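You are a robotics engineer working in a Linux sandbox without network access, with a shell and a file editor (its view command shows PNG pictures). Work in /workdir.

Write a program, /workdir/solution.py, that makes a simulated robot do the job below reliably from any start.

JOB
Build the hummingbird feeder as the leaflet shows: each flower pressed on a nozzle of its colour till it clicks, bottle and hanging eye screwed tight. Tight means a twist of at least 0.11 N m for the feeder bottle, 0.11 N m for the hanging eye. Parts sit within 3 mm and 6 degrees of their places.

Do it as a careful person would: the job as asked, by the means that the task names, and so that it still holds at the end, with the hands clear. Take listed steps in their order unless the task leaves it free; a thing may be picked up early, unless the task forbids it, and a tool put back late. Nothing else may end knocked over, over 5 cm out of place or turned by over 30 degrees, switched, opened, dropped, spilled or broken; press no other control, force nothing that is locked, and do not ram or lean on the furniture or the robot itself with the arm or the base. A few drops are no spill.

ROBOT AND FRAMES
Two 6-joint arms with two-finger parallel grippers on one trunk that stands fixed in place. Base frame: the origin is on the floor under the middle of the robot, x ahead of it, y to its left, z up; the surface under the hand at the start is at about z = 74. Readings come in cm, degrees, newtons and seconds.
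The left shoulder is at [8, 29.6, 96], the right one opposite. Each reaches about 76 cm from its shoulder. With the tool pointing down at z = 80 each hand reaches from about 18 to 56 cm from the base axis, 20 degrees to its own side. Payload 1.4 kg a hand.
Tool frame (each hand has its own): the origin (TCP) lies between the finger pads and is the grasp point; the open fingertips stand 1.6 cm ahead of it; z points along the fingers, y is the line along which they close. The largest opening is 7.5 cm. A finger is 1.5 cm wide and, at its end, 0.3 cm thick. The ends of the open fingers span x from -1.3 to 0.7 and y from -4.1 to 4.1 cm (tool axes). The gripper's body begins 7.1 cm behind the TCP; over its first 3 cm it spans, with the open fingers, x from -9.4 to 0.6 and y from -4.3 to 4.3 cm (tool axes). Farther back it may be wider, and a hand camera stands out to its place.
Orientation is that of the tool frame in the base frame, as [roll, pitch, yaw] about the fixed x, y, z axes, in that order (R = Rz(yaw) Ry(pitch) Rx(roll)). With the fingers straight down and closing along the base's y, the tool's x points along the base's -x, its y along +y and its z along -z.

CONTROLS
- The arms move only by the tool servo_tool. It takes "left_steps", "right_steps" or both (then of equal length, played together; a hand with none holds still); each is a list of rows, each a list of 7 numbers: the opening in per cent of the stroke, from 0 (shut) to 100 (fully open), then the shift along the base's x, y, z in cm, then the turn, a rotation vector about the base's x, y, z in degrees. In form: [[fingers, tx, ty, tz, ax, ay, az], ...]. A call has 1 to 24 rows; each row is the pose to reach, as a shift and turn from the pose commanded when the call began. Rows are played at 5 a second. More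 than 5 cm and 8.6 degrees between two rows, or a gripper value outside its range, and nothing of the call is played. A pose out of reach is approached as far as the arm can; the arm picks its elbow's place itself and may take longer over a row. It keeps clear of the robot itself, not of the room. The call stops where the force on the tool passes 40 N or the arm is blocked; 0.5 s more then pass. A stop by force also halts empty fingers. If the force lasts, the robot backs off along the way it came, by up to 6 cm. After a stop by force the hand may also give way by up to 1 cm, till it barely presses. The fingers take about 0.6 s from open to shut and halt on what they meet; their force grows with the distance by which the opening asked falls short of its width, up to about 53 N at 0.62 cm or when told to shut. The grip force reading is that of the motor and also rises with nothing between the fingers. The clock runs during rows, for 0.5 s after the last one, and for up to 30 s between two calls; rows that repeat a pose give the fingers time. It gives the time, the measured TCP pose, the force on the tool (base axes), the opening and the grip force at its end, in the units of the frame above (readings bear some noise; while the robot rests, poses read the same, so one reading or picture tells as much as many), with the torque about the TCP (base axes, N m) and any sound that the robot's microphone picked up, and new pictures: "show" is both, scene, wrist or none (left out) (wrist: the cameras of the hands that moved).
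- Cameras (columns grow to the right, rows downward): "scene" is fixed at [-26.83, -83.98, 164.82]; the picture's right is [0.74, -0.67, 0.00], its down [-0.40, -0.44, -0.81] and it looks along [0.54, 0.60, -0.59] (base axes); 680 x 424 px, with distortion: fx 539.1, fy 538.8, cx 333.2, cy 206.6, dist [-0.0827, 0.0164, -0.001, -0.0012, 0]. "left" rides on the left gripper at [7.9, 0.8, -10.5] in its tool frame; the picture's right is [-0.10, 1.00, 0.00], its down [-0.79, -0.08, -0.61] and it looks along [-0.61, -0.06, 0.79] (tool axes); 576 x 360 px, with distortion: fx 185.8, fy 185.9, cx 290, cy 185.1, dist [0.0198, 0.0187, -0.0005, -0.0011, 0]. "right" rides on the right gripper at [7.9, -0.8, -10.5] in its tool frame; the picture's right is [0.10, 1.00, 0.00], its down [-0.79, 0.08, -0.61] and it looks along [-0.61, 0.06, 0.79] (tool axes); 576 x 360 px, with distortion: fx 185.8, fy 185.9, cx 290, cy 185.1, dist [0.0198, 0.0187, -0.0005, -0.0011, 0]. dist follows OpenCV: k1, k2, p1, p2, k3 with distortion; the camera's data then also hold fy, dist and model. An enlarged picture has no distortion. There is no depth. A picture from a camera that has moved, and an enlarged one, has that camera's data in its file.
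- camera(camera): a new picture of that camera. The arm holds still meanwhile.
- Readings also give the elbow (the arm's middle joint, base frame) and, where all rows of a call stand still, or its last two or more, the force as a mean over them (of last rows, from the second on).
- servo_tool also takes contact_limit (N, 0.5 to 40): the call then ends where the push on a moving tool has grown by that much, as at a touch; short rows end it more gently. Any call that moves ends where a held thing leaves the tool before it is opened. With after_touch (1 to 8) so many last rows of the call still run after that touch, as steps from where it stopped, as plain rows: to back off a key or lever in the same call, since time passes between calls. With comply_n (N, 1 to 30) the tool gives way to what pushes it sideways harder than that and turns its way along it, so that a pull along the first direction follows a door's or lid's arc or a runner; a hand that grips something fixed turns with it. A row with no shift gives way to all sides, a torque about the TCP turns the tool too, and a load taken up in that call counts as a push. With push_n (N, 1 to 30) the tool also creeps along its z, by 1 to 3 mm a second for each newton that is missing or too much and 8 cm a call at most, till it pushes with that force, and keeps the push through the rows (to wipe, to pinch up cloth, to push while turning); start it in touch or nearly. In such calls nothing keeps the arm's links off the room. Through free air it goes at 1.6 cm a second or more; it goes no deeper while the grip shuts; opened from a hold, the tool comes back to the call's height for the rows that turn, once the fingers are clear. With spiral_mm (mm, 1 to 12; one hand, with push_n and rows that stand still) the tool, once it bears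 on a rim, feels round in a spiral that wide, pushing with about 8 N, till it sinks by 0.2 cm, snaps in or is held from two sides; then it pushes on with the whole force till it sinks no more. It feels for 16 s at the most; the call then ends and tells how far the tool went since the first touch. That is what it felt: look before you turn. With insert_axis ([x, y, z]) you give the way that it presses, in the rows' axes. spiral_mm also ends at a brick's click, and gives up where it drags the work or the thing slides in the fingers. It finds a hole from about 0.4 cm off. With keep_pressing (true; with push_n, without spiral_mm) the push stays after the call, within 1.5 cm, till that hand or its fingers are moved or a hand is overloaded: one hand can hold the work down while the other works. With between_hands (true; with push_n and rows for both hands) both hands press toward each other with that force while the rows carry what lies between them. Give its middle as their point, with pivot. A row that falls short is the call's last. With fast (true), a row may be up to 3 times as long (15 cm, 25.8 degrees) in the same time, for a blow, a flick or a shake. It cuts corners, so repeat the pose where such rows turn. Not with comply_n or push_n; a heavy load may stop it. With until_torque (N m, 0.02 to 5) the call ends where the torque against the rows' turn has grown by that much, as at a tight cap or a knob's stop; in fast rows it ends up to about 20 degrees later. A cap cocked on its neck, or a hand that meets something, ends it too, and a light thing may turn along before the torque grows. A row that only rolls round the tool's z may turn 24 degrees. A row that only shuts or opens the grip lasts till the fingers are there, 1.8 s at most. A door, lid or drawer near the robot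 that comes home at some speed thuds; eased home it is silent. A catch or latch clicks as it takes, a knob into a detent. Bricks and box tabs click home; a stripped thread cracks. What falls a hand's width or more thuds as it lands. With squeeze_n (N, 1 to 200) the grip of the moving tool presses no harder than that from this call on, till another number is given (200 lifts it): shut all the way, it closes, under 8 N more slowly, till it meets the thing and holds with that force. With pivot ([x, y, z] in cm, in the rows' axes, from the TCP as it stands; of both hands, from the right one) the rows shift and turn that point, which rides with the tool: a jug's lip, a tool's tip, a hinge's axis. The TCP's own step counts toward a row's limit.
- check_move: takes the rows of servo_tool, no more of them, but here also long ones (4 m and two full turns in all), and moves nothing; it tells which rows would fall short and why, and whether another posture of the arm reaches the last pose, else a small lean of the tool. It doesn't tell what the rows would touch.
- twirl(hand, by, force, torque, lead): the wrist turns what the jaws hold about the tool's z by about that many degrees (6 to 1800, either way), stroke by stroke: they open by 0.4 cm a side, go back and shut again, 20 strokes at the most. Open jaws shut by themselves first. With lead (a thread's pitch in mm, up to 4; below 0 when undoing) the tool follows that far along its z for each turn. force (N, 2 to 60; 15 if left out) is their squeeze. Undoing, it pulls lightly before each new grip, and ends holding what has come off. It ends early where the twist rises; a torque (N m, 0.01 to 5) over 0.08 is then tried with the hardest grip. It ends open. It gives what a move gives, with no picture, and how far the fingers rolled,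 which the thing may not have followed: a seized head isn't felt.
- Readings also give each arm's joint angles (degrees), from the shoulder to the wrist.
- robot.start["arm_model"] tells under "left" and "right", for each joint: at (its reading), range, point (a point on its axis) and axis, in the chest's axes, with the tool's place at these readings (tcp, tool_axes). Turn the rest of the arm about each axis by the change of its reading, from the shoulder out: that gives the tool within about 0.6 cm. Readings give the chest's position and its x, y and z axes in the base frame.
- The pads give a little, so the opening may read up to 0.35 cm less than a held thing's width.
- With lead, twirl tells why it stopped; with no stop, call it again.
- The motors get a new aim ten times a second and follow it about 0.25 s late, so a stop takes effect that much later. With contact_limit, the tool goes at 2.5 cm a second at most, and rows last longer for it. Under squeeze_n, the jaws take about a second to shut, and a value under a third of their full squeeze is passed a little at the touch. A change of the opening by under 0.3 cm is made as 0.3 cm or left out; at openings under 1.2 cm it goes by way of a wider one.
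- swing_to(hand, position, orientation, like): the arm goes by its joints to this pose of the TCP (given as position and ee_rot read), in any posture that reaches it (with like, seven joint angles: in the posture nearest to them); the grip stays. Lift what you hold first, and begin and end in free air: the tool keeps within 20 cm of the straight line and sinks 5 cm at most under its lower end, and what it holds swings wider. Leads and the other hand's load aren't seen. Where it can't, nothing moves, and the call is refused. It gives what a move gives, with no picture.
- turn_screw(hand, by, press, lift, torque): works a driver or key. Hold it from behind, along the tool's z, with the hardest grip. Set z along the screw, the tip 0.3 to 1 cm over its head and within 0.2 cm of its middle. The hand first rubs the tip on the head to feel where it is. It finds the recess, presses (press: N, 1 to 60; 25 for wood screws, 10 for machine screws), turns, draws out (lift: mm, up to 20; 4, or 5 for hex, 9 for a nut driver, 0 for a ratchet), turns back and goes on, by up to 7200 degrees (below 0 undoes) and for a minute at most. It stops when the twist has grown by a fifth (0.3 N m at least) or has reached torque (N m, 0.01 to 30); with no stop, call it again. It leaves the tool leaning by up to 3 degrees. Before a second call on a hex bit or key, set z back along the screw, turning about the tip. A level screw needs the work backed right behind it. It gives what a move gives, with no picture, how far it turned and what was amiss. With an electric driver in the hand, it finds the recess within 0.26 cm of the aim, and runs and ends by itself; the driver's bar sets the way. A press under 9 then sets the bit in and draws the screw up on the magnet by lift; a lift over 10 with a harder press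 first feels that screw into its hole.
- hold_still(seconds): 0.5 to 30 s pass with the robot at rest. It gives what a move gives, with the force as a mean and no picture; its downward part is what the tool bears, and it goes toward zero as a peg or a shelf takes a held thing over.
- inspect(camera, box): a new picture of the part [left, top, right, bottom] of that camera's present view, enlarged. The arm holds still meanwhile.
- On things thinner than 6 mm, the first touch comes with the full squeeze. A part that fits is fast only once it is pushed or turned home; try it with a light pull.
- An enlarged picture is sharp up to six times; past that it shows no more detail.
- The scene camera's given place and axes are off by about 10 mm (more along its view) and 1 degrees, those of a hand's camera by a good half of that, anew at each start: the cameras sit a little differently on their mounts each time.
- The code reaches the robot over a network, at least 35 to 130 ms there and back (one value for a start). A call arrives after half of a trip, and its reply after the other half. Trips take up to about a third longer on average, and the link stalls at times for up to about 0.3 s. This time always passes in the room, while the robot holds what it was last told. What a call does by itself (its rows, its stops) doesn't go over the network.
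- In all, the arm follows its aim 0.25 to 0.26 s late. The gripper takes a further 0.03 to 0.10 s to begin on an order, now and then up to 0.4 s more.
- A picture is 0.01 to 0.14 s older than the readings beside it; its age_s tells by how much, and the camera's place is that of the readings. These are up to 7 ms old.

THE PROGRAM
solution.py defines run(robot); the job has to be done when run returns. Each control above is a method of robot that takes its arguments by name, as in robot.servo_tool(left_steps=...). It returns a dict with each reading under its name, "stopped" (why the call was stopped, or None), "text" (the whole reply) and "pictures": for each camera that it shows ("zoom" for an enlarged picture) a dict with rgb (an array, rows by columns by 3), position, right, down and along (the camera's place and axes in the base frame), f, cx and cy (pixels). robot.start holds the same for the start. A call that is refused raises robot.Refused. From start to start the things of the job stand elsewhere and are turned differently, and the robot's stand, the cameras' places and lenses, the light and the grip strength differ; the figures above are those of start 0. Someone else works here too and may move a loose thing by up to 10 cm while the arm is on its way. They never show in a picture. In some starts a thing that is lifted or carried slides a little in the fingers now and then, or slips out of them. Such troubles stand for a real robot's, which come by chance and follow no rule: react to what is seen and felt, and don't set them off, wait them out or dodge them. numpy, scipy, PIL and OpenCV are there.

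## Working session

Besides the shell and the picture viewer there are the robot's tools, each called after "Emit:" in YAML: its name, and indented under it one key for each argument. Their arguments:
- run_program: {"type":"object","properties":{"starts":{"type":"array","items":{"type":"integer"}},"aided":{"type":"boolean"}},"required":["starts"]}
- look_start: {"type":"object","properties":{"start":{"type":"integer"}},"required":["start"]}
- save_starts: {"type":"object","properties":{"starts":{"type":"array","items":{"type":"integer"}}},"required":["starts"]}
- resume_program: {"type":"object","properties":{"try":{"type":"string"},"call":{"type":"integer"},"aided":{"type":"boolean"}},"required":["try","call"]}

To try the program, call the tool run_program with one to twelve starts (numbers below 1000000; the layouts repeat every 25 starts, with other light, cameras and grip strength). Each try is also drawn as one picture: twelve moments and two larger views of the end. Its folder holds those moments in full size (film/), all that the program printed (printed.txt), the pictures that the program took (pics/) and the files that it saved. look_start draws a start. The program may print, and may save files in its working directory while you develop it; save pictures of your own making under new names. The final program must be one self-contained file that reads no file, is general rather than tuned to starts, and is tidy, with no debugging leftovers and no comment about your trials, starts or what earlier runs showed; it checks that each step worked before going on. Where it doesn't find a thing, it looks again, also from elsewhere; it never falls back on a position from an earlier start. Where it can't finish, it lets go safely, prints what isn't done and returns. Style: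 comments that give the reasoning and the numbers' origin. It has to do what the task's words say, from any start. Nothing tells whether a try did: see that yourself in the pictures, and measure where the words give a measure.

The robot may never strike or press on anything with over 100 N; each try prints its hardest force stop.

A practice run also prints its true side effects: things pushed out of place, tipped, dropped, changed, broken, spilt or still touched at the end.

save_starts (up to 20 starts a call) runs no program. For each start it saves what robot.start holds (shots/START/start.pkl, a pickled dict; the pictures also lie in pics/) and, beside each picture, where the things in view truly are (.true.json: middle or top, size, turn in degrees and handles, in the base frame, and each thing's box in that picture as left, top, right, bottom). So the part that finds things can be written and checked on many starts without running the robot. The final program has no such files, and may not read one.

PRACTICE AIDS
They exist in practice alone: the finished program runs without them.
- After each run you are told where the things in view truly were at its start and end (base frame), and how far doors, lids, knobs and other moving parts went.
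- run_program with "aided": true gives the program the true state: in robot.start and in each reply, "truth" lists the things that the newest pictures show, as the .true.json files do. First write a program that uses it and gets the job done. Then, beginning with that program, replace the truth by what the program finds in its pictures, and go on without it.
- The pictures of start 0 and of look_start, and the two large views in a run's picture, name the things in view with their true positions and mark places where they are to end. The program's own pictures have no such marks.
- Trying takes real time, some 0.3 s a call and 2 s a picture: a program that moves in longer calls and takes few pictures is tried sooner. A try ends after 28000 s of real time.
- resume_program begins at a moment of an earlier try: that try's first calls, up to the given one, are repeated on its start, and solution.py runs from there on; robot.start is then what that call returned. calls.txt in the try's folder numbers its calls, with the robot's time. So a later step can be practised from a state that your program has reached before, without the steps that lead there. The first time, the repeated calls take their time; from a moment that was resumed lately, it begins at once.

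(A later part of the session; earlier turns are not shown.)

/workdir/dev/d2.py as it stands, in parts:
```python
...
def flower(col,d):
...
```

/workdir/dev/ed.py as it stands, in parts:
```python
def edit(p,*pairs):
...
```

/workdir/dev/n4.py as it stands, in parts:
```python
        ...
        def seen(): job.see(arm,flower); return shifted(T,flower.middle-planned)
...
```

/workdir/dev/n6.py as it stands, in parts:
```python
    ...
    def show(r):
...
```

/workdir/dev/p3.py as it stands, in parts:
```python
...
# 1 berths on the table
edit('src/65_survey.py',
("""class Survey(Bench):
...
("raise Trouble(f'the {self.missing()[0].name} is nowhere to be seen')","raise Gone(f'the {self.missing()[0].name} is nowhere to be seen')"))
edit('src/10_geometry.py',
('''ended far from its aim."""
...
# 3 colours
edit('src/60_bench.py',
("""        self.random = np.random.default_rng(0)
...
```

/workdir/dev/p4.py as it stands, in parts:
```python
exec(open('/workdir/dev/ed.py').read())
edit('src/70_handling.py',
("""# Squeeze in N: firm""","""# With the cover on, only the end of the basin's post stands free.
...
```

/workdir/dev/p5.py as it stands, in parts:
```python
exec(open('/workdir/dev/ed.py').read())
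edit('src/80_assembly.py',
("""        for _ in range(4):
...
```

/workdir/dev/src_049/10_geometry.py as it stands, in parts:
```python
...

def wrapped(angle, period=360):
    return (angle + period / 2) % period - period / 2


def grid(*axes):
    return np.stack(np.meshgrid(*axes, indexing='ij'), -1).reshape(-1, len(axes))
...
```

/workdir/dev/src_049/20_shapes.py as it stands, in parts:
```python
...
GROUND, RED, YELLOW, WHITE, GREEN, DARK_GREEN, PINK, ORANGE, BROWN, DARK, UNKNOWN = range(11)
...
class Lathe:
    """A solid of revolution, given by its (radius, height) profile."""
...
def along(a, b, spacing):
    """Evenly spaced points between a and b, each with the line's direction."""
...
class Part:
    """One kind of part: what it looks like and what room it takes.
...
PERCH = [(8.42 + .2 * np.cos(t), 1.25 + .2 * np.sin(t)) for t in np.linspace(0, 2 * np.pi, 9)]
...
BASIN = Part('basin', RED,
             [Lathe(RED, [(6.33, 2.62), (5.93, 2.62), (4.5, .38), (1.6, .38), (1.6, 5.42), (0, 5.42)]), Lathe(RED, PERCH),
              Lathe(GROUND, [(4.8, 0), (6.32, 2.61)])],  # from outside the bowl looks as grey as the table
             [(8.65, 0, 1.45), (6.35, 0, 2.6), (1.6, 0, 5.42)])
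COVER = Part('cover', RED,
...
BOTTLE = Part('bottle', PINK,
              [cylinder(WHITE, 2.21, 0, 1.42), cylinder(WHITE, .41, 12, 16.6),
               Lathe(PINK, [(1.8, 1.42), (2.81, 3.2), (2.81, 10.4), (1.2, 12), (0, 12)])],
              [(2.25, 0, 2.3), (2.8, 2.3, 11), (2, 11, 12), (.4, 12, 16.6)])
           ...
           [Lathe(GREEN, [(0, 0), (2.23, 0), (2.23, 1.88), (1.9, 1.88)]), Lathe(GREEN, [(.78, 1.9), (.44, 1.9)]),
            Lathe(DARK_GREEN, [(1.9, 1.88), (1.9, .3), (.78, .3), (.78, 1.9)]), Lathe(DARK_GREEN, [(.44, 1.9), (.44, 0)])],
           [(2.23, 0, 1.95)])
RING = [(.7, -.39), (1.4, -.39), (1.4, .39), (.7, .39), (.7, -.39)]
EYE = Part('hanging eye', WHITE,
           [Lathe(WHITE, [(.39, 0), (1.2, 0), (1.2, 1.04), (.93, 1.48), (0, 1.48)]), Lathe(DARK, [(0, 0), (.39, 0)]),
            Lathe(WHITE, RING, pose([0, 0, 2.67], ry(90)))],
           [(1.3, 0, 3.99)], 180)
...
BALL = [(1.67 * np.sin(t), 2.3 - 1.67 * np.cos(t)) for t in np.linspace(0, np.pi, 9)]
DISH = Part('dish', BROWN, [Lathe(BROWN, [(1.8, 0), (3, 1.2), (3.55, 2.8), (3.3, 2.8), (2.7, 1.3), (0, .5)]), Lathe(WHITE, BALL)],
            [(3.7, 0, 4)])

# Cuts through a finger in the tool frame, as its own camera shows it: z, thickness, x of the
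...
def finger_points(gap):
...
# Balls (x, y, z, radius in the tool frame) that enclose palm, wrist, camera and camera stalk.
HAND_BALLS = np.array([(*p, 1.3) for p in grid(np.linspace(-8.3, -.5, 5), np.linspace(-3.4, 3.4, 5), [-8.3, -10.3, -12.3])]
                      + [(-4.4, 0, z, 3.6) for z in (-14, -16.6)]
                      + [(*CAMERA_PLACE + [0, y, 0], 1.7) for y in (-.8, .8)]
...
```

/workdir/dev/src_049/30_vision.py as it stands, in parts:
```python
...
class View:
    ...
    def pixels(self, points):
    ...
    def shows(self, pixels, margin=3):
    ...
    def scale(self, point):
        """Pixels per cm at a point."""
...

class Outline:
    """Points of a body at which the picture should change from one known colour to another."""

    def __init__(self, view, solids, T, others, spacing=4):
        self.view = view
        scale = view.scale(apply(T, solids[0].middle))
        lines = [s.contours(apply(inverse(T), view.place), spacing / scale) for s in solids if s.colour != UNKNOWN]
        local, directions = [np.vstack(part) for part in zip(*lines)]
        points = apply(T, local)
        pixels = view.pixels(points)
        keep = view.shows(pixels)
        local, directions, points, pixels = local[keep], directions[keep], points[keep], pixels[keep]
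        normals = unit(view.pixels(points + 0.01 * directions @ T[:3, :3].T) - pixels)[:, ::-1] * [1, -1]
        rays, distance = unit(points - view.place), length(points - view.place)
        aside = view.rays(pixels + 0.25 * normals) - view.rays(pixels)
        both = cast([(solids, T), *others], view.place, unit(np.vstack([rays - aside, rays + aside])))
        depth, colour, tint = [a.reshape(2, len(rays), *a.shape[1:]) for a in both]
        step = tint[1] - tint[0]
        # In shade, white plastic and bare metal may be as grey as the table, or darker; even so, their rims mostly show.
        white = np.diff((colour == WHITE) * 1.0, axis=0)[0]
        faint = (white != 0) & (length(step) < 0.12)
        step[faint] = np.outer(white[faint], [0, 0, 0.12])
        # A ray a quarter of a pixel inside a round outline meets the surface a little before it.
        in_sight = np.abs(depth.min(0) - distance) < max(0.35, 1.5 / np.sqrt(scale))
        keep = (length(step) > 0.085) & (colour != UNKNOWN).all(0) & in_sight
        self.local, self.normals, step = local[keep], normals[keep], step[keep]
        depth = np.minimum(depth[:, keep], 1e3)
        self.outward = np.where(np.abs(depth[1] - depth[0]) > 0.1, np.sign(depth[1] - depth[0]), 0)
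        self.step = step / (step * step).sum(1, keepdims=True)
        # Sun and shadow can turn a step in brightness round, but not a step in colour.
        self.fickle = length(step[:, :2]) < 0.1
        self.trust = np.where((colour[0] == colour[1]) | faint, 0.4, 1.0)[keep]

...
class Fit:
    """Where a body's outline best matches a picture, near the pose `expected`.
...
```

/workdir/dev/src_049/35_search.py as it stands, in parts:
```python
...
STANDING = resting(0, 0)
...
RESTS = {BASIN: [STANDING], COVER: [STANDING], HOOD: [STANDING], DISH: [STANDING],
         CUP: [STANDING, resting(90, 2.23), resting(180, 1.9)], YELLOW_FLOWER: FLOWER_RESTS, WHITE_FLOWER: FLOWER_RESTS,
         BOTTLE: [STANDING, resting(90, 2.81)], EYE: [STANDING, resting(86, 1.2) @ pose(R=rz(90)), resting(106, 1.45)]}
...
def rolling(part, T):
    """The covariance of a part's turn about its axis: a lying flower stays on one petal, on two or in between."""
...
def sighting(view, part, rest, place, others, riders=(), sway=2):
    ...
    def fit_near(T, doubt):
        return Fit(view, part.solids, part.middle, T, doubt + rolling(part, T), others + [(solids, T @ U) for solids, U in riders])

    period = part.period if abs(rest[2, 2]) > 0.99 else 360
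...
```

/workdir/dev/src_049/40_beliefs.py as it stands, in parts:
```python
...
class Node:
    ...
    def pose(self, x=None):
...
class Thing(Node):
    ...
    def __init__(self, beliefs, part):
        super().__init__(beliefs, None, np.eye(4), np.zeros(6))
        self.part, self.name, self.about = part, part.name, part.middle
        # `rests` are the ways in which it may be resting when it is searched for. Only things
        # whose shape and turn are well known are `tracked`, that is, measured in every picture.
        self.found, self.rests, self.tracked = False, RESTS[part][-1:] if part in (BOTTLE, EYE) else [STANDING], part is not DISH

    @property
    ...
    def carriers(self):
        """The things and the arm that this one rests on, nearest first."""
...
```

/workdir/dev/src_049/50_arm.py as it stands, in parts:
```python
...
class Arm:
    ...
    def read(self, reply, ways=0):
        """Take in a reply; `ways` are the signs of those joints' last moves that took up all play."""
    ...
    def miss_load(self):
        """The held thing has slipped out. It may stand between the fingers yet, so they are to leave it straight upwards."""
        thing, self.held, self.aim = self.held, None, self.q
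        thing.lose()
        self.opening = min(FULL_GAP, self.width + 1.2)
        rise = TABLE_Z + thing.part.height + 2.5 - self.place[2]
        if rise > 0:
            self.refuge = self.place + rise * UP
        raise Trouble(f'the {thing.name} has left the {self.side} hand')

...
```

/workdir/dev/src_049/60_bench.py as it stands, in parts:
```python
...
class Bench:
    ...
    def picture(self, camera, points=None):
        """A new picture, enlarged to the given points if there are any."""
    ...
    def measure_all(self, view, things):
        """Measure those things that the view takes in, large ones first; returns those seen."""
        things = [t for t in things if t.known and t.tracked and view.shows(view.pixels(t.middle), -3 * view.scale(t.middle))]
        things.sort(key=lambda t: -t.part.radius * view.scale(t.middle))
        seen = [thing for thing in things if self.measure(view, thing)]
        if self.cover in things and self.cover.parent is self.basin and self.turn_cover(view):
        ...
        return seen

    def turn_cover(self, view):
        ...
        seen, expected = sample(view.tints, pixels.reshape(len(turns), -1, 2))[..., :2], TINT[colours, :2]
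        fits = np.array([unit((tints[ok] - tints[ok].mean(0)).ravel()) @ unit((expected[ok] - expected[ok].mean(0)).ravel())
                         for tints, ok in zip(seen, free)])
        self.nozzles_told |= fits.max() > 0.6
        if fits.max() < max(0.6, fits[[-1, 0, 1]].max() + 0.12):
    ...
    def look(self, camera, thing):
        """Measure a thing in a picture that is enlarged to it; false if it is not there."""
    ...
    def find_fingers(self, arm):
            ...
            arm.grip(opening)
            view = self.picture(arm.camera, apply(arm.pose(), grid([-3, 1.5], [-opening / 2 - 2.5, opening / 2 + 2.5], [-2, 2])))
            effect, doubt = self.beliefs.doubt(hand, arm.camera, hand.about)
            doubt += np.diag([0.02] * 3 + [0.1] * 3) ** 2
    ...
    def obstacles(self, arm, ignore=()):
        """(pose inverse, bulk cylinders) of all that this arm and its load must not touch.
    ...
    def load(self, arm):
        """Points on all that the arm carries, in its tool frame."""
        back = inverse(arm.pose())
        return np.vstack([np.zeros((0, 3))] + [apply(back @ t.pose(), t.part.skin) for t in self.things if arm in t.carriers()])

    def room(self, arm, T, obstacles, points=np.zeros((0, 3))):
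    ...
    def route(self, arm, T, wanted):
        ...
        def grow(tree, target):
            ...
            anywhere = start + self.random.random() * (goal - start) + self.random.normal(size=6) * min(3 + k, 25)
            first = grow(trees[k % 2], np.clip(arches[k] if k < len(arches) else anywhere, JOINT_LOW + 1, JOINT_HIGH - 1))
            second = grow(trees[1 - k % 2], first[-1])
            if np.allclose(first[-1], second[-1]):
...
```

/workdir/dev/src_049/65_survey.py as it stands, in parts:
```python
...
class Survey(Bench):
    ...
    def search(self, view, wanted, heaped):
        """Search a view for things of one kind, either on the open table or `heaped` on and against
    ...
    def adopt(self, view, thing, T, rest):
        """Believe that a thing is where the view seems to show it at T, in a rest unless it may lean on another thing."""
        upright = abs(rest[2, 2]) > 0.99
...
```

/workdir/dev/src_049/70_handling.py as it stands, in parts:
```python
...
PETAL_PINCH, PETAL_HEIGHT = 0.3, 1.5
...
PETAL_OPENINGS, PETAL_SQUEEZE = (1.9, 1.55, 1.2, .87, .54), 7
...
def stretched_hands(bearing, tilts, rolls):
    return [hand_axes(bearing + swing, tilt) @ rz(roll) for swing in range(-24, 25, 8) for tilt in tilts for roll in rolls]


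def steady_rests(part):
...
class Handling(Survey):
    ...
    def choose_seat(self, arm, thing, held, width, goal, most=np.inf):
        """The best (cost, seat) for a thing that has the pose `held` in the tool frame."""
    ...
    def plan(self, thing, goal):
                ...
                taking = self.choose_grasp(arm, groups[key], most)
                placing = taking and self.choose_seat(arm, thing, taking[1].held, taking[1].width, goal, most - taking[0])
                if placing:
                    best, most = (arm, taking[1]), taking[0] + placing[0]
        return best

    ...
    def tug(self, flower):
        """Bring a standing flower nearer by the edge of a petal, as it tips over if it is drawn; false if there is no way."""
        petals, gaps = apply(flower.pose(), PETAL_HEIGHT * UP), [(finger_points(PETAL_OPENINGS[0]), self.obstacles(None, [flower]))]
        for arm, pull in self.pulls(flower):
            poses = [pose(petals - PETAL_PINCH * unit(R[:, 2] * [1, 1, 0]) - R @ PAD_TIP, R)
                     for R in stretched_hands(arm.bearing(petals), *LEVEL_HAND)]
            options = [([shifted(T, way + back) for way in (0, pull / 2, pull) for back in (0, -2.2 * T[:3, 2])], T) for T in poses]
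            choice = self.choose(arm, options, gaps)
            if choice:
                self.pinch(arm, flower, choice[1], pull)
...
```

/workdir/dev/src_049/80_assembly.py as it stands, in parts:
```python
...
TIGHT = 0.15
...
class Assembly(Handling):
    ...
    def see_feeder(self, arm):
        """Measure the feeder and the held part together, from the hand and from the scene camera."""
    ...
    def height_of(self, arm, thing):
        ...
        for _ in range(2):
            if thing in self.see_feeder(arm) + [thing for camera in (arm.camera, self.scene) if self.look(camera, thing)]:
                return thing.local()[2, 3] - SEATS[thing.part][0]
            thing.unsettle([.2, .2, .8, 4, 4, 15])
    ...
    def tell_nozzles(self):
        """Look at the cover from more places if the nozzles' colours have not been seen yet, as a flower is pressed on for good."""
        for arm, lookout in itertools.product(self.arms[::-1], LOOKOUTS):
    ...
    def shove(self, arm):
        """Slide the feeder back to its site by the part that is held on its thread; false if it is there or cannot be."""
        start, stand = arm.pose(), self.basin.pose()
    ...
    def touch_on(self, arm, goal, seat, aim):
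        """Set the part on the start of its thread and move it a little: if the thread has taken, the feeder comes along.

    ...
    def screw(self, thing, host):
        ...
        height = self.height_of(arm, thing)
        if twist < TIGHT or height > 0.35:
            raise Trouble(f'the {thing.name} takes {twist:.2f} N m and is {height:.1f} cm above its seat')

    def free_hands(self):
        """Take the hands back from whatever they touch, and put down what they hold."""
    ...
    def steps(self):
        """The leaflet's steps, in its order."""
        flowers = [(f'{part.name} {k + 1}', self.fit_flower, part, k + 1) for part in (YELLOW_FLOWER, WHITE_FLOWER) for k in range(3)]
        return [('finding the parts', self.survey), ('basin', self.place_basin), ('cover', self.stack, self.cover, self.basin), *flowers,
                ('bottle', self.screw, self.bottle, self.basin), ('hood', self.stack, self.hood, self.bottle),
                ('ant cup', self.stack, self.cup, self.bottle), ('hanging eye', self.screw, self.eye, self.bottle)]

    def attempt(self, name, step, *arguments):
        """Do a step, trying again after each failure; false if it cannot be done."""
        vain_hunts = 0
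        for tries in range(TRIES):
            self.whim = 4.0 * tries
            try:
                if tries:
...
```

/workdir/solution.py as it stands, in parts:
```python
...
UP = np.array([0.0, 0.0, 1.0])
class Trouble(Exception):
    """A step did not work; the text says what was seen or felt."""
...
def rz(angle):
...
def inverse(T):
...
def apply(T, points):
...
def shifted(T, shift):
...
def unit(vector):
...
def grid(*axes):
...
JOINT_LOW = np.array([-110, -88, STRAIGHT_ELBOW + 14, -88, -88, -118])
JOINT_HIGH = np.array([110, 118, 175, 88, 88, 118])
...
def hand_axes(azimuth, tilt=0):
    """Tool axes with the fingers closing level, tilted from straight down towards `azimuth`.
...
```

```bash
cd /workdir; cat > dev/p6.py <<'E'
exec(open('/workdir/dev/ed.py').read())
edit('src/20_shapes.py',
("(1.6, 5.42), (0, 5.42)]), Lathe(RED, PERCH),\n","(1.6, 5.42), (0, 5.42)]),\n              Lathe(RED, PERCH),\n"),
("(.78, .3), (.78, 1.9)]), Lathe(DARK_GREEN","(.78, .3), (.78, 1.9)]),\n            Lathe(DARK_GREEN"),
("""DISH = Part('dish', BROWN, [Lathe(BROWN, [(1.8, 0), (3, 1.2), (3.55, 2.8), (3.3, 2.8), (2.7, 1.3), (0, .5)]), Lathe(WHITE, BALL)],
""","""DISH = Part('dish', BROWN,
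            [Lathe(BROWN, [(1.8, 0), (3, 1.2), (3.55, 2.8), (3.3, 2.8), (2.7, 1.3), (0, .5)]), Lathe(WHITE, BALL)],
"""),
("""HAND_BALLS = np.array([(*p, 1.3) for p in grid(np.linspace(-8.3, -.5, 5), np.linspace(-3.4, 3.4, 5), [-8.3, -10.3, -12.3])]
""","""PALM_SPOTS = grid(np.linspace(-8.3, -.5, 5), np.linspace(-3.4, 3.4, 5), [-8.3, -10.3, -12.3])
HAND_BALLS = np.array([(*spot, 1.3) for spot in PALM_SPOTS]
"""))
edit('src/30_vision.py',("may be as grey as the table, or darker; even so, their rims mostly show.","may be as grey as the table, or darker; yet their rims mostly show."))
edit('src/35_search.py',("""        return Fit(view, part.solids, part.middle, T, doubt + rolling(part, T), others + [(solids, T @ U) for solids, U in riders])
""","""        around = others + [(solids, T @ U) for solids, U in riders]
        return Fit(view, part.solids, part.middle, T, doubt + rolling(part, T), around)
"""))
edit('src/40_beliefs.py',("""        self.found, self.rests, self.tracked = False, RESTS[part][-1:] if part in (BOTTLE, EYE) else [STANDING], part is not DISH
""","""        self.rests = RESTS[part][-1:] if part in (BOTTLE, EYE) else [STANDING]
        self.found, self.tracked = False, part is not DISH
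"""))
edit('src/50_arm.py',("It may stand between the fingers yet, so they are to leave it straight upwards.","It may still stand between the fingers, so they leave straight upwards."))
edit('src/60_bench.py',
("""        things = [t for t in things if t.known and t.tracked and view.shows(view.pixels(t.middle), -3 * view.scale(t.middle))]
""","""        things = [t for t in things
                  if t.known and t.tracked and view.shows(view.pixels(t.middle), -3 * view.scale(t.middle))]
"""),
("""        fits = np.array([unit((tints[ok] - tints[ok].mean(0)).ravel()) @ unit((expected[ok] - expected[ok].mean(0)).ravel())
                         for tints, ok in zip(seen, free)])
""","""        fits = np.array([contrasts(tints[ok]) @ contrasts(expected[ok]) for tints, ok in zip(seen, free)])
"""),
("""            view = self.picture(arm.camera, apply(arm.pose(), grid([-3, 1.5], [-opening / 2 - 2.5, opening / 2 + 2.5], [-2, 2])))
""","""            fingers = grid([-3, 1.5], [-opening / 2 - 2.5, opening / 2 + 2.5], [-2, 2])
            view = self.picture(arm.camera, apply(arm.pose(), fingers))
"""),
("""        back = inverse(arm.pose())
        return np.vstack([np.zeros((0, 3))] + [apply(back @ t.pose(), t.part.skin) for t in self.things if arm in t.carriers()])
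""","""        back, carried = inverse(arm.pose()), [t for t in self.things if arm in t.carriers()]
        return np.vstack([np.zeros((0, 3))] + [apply(back @ t.pose(), t.part.skin) for t in carried])
"""),
("""            first = grow(trees[k % 2], np.clip(arches[k] if k < len(arches) else anywhere, JOINT_LOW + 1, JOINT_HIGH - 1))
""","""            target = np.clip(arches[k] if k < len(arches) else anywhere, JOINT_LOW + 1, JOINT_HIGH - 1)
            first = grow(trees[k % 2], target)
"""))
edit('src/30_vision.py',("""class Outline:
""",'''def contrasts(tints):
    """How some tints differ from their mean, as a unit vector: the product of two is their correlation."""
    return unit((tints - tints.mean(0)).ravel())


class Outline:
'''))
edit('src/65_survey.py',("where the view seems to show it at T, in a rest unless it may lean on another thing.","where the view seems to show it at T, in a rest unless it may lean on another."))
edit('src/70_handling.py',
("""    return [hand_axes(bearing + swing, tilt) @ rz(roll) for swing in range(-24, 25, 8) for tilt in tilts for roll in rolls]
""","""    return [hand_axes(bearing + swing, tilt) @ rz(roll)
            for swing in range(-24, 25, 8) for tilt in tilts for roll in rolls]
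"""),
("""                placing = taking and self.choose_seat(arm, thing, taking[1].held, taking[1].width, goal, most - taking[0])
                if placing:
                    best, most = (arm, taking[1]), taking[0] + placing[0]
""","""                if taking:
                    cost, grasp = taking
                    placing = self.choose_seat(arm, thing, grasp.held, grasp.width, goal, most - cost)
                    if placing:
                        best, most = (arm, grasp), cost + placing[0]
"""),
('''"""Bring a standing flower nearer by the edge of a petal, as it tips over if it is drawn; false if there is no way."""
        petals, gaps = apply(flower.pose(), PETAL_HEIGHT * UP), [(finger_points(PETAL_OPENINGS[0]), self.obstacles(None, [flower]))]
''','''"""Bring a standing flower nearer by a petal's edge, as it tips over if drawn; false if there is no way."""
        petals = apply(flower.pose(), PETAL_HEIGHT * UP)
        gaps = [(finger_points(PETAL_OPENINGS[0]), self.obstacles(None, [flower]))]
'''),
("""            options = [([shifted(T, way + back) for way in (0, pull / 2, pull) for back in (0, -2.2 * T[:3, 2])], T) for T in poses]
""","""            options = [([shifted(T, way + back) for way in (0, pull / 2, pull) for back in (0, -2.2 * T[:3, 2])], T)
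                       for T in poses]
"""))
edit('src/80_assembly.py',
("""            if thing in self.see_feeder(arm) + [thing for camera in (arm.camera, self.scene) if self.look(camera, thing)]:
""","""            seen = [thing in self.see_feeder(arm)] + [self.look(camera, thing) for camera in (arm.camera, self.scene)]
            if any(seen):
"""),
("Look at the cover from more places if the nozzles' colours have not been seen yet, as a flower is pressed on for good.","A flower is pressed on for good, so look from more places if the nozzles' colours are not yet seen."),
("Slide the feeder back to its site by the part that is held on its thread; false if it is there or cannot be.","Slide a feeder that has been moved back to its site, by the part held on its thread; true if so."),
("Set the part on the start of its thread and move it a little: if the thread has taken, the feeder comes along.","Set the part on its thread's start and move it a little: if the thread has taken, the feeder comes along."),
("""        flowers = [(f'{part.name} {k + 1}', self.fit_flower, part, k + 1) for part in (YELLOW_FLOWER, WHITE_FLOWER) for k in range(3)]
        return [('finding the parts', self.survey), ('basin', self.place_basin), ('cover', self.stack, self.cover, self.basin), *flowers,
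                ('bottle', self.screw, self.bottle, self.basin), ('hood', self.stack, self.hood, self.bottle),
                ('ant cup', self.stack, self.cup, self.bottle), ('hanging eye', self.screw, self.eye, self.bottle)]
""","""        return [('finding the parts', self.survey),
                ('basin', self.place_basin),
                ('cover', self.stack, self.cover, self.basin),
                *[(f'{part.name} {count}', self.fit_flower, part, count)
                  for part in (YELLOW_FLOWER, WHITE_FLOWER) for count in (1, 2, 3)],
                ('bottle', self.screw, self.bottle, self.basin),
                ('hood', self.stack, self.hood, self.bottle),
                ('ant cup', self.stack, self.cup, self.bottle),
                ('hanging eye', self.screw, self.eye, self.bottle)]
"""),
("""        if twist < TIGHT or height > 0.35:
            raise Trouble(f'the {thing.name} takes {twist:.2f} N m and is {height:.1f} cm above its seat')
""","""        if twist < TIGHT or height > 0.35:
            raise Trouble(f'the {thing.name} takes {twist:.2f} N m and is {height:.1f} cm above its seat')
        print(f'The {thing.name} is tight, at {twist:.2f} N m.')
"""))
E
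python3 dev/p6.py; awk 'length>120{print FILENAME":"FNR":"length": "$0}' src/*.py; dev/final
python3 - <<'E'
import ast,re,builtins
src=open('/workdir/solution.py').read(); t=ast.parse(src)
# names defined but never used
defs=[n.name for n in ast.walk(t) if isinstance(n,(ast.FunctionDef,ast.ClassDef))]
for n in t.body:
    if isinstance(n,ast.Assign):
        defs+=[x.id for tg in n.targets for x in ast.walk(tg) if isinstance(x,ast.Name)]
print('unused:',[d for d in defs if len(re.findall(r'\b'+d+r'\b',src))<2])
ns={}; exec(src,ns); print(ns['HAND_BALLS'].shape, 'run' in ns)
print([l for l in src.splitlines() if re.search(r'open\(|truth|pickle|\bstart \d|trial|earlier run',l)])
E
sed -n '/^def run/,$p' solution.py; sed -n 1,30p solution.py
```

```text
2305 solution.py
unused: ['wrapped', '__len__']
(82, 4) True
['            trials = best + grid(*[np.arange(-n, n + 1) * pitch for n in span // pitch]) / (strength + 1e-9)', '            changes = (trials @ axes) @ root.T', '            merit = outline.scores(self.view.pixels(points), max(1.5, 0.9 * pitch), rows) - 0.006 * (trials ** 2).sum(1)', '            best, self.change = trials[merit.argmax()], changes[merit.argmax()]', '        # The last centimetre or two of reach that the readings show may not be there in truth.']
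def run(robot):
    job = Assembly(robot)
    steps = job.steps()
    while steps and job.attempt(*steps[0]):
        steps.pop(0)
    job.clear_hands()
    print('Not done: ' + ', '.join(step[0] for step in steps) if steps else 'The feeder is built.')
"""Build the hummingbird feeder as its leaflet shows.

The order is: basin, cover, three yellow and three white flowers, bottle, rain hood, ant cup and
hanging eye. The arms are soft, and their readings and the cameras' places are off by more than
the parts' fits allow. So the parts' outlines are fitted to the pictures, and one Kalman filter
learns from these fits both where the parts are and what is wrong with arms and cameras.

Every step is checked: a flower by its click, a stacked part by the height at which it is seen,
a screwed part by that height and by the twist that it takes. After a failure the hands let go,
all parts are found anew and the step is tried in another way.
"""

import contextlib
import itertools

import cv2
import numpy as np
from scipy import ndimage
from scipy.spatial import ConvexHull
from scipy.spatial.transform import Rotation

TABLE_Z = 74.0
UP = np.array([0.0, 0.0, 1.0])


class Trouble(Exception):
    """A step did not work; the text says what was seen or felt."""


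class Blocked(Trouble):
```

```bash
cd /workdir; python3 - <<'E'
exec(open('/workdir/dev/ed.py').read())
edit('src/10_geometry.py',("""def wrapped(angle, period=360):
    return (angle + period / 2) % period - period / 2


""",""))
edit('src/00_head.py',('"""\n\n','"""\n\n')) if False else None
E
grep -n wrapped dev/harness.py dev/h2.py; dev/final; cp solution.py dev/final_050.py
```

```text
2301 solution.py
```

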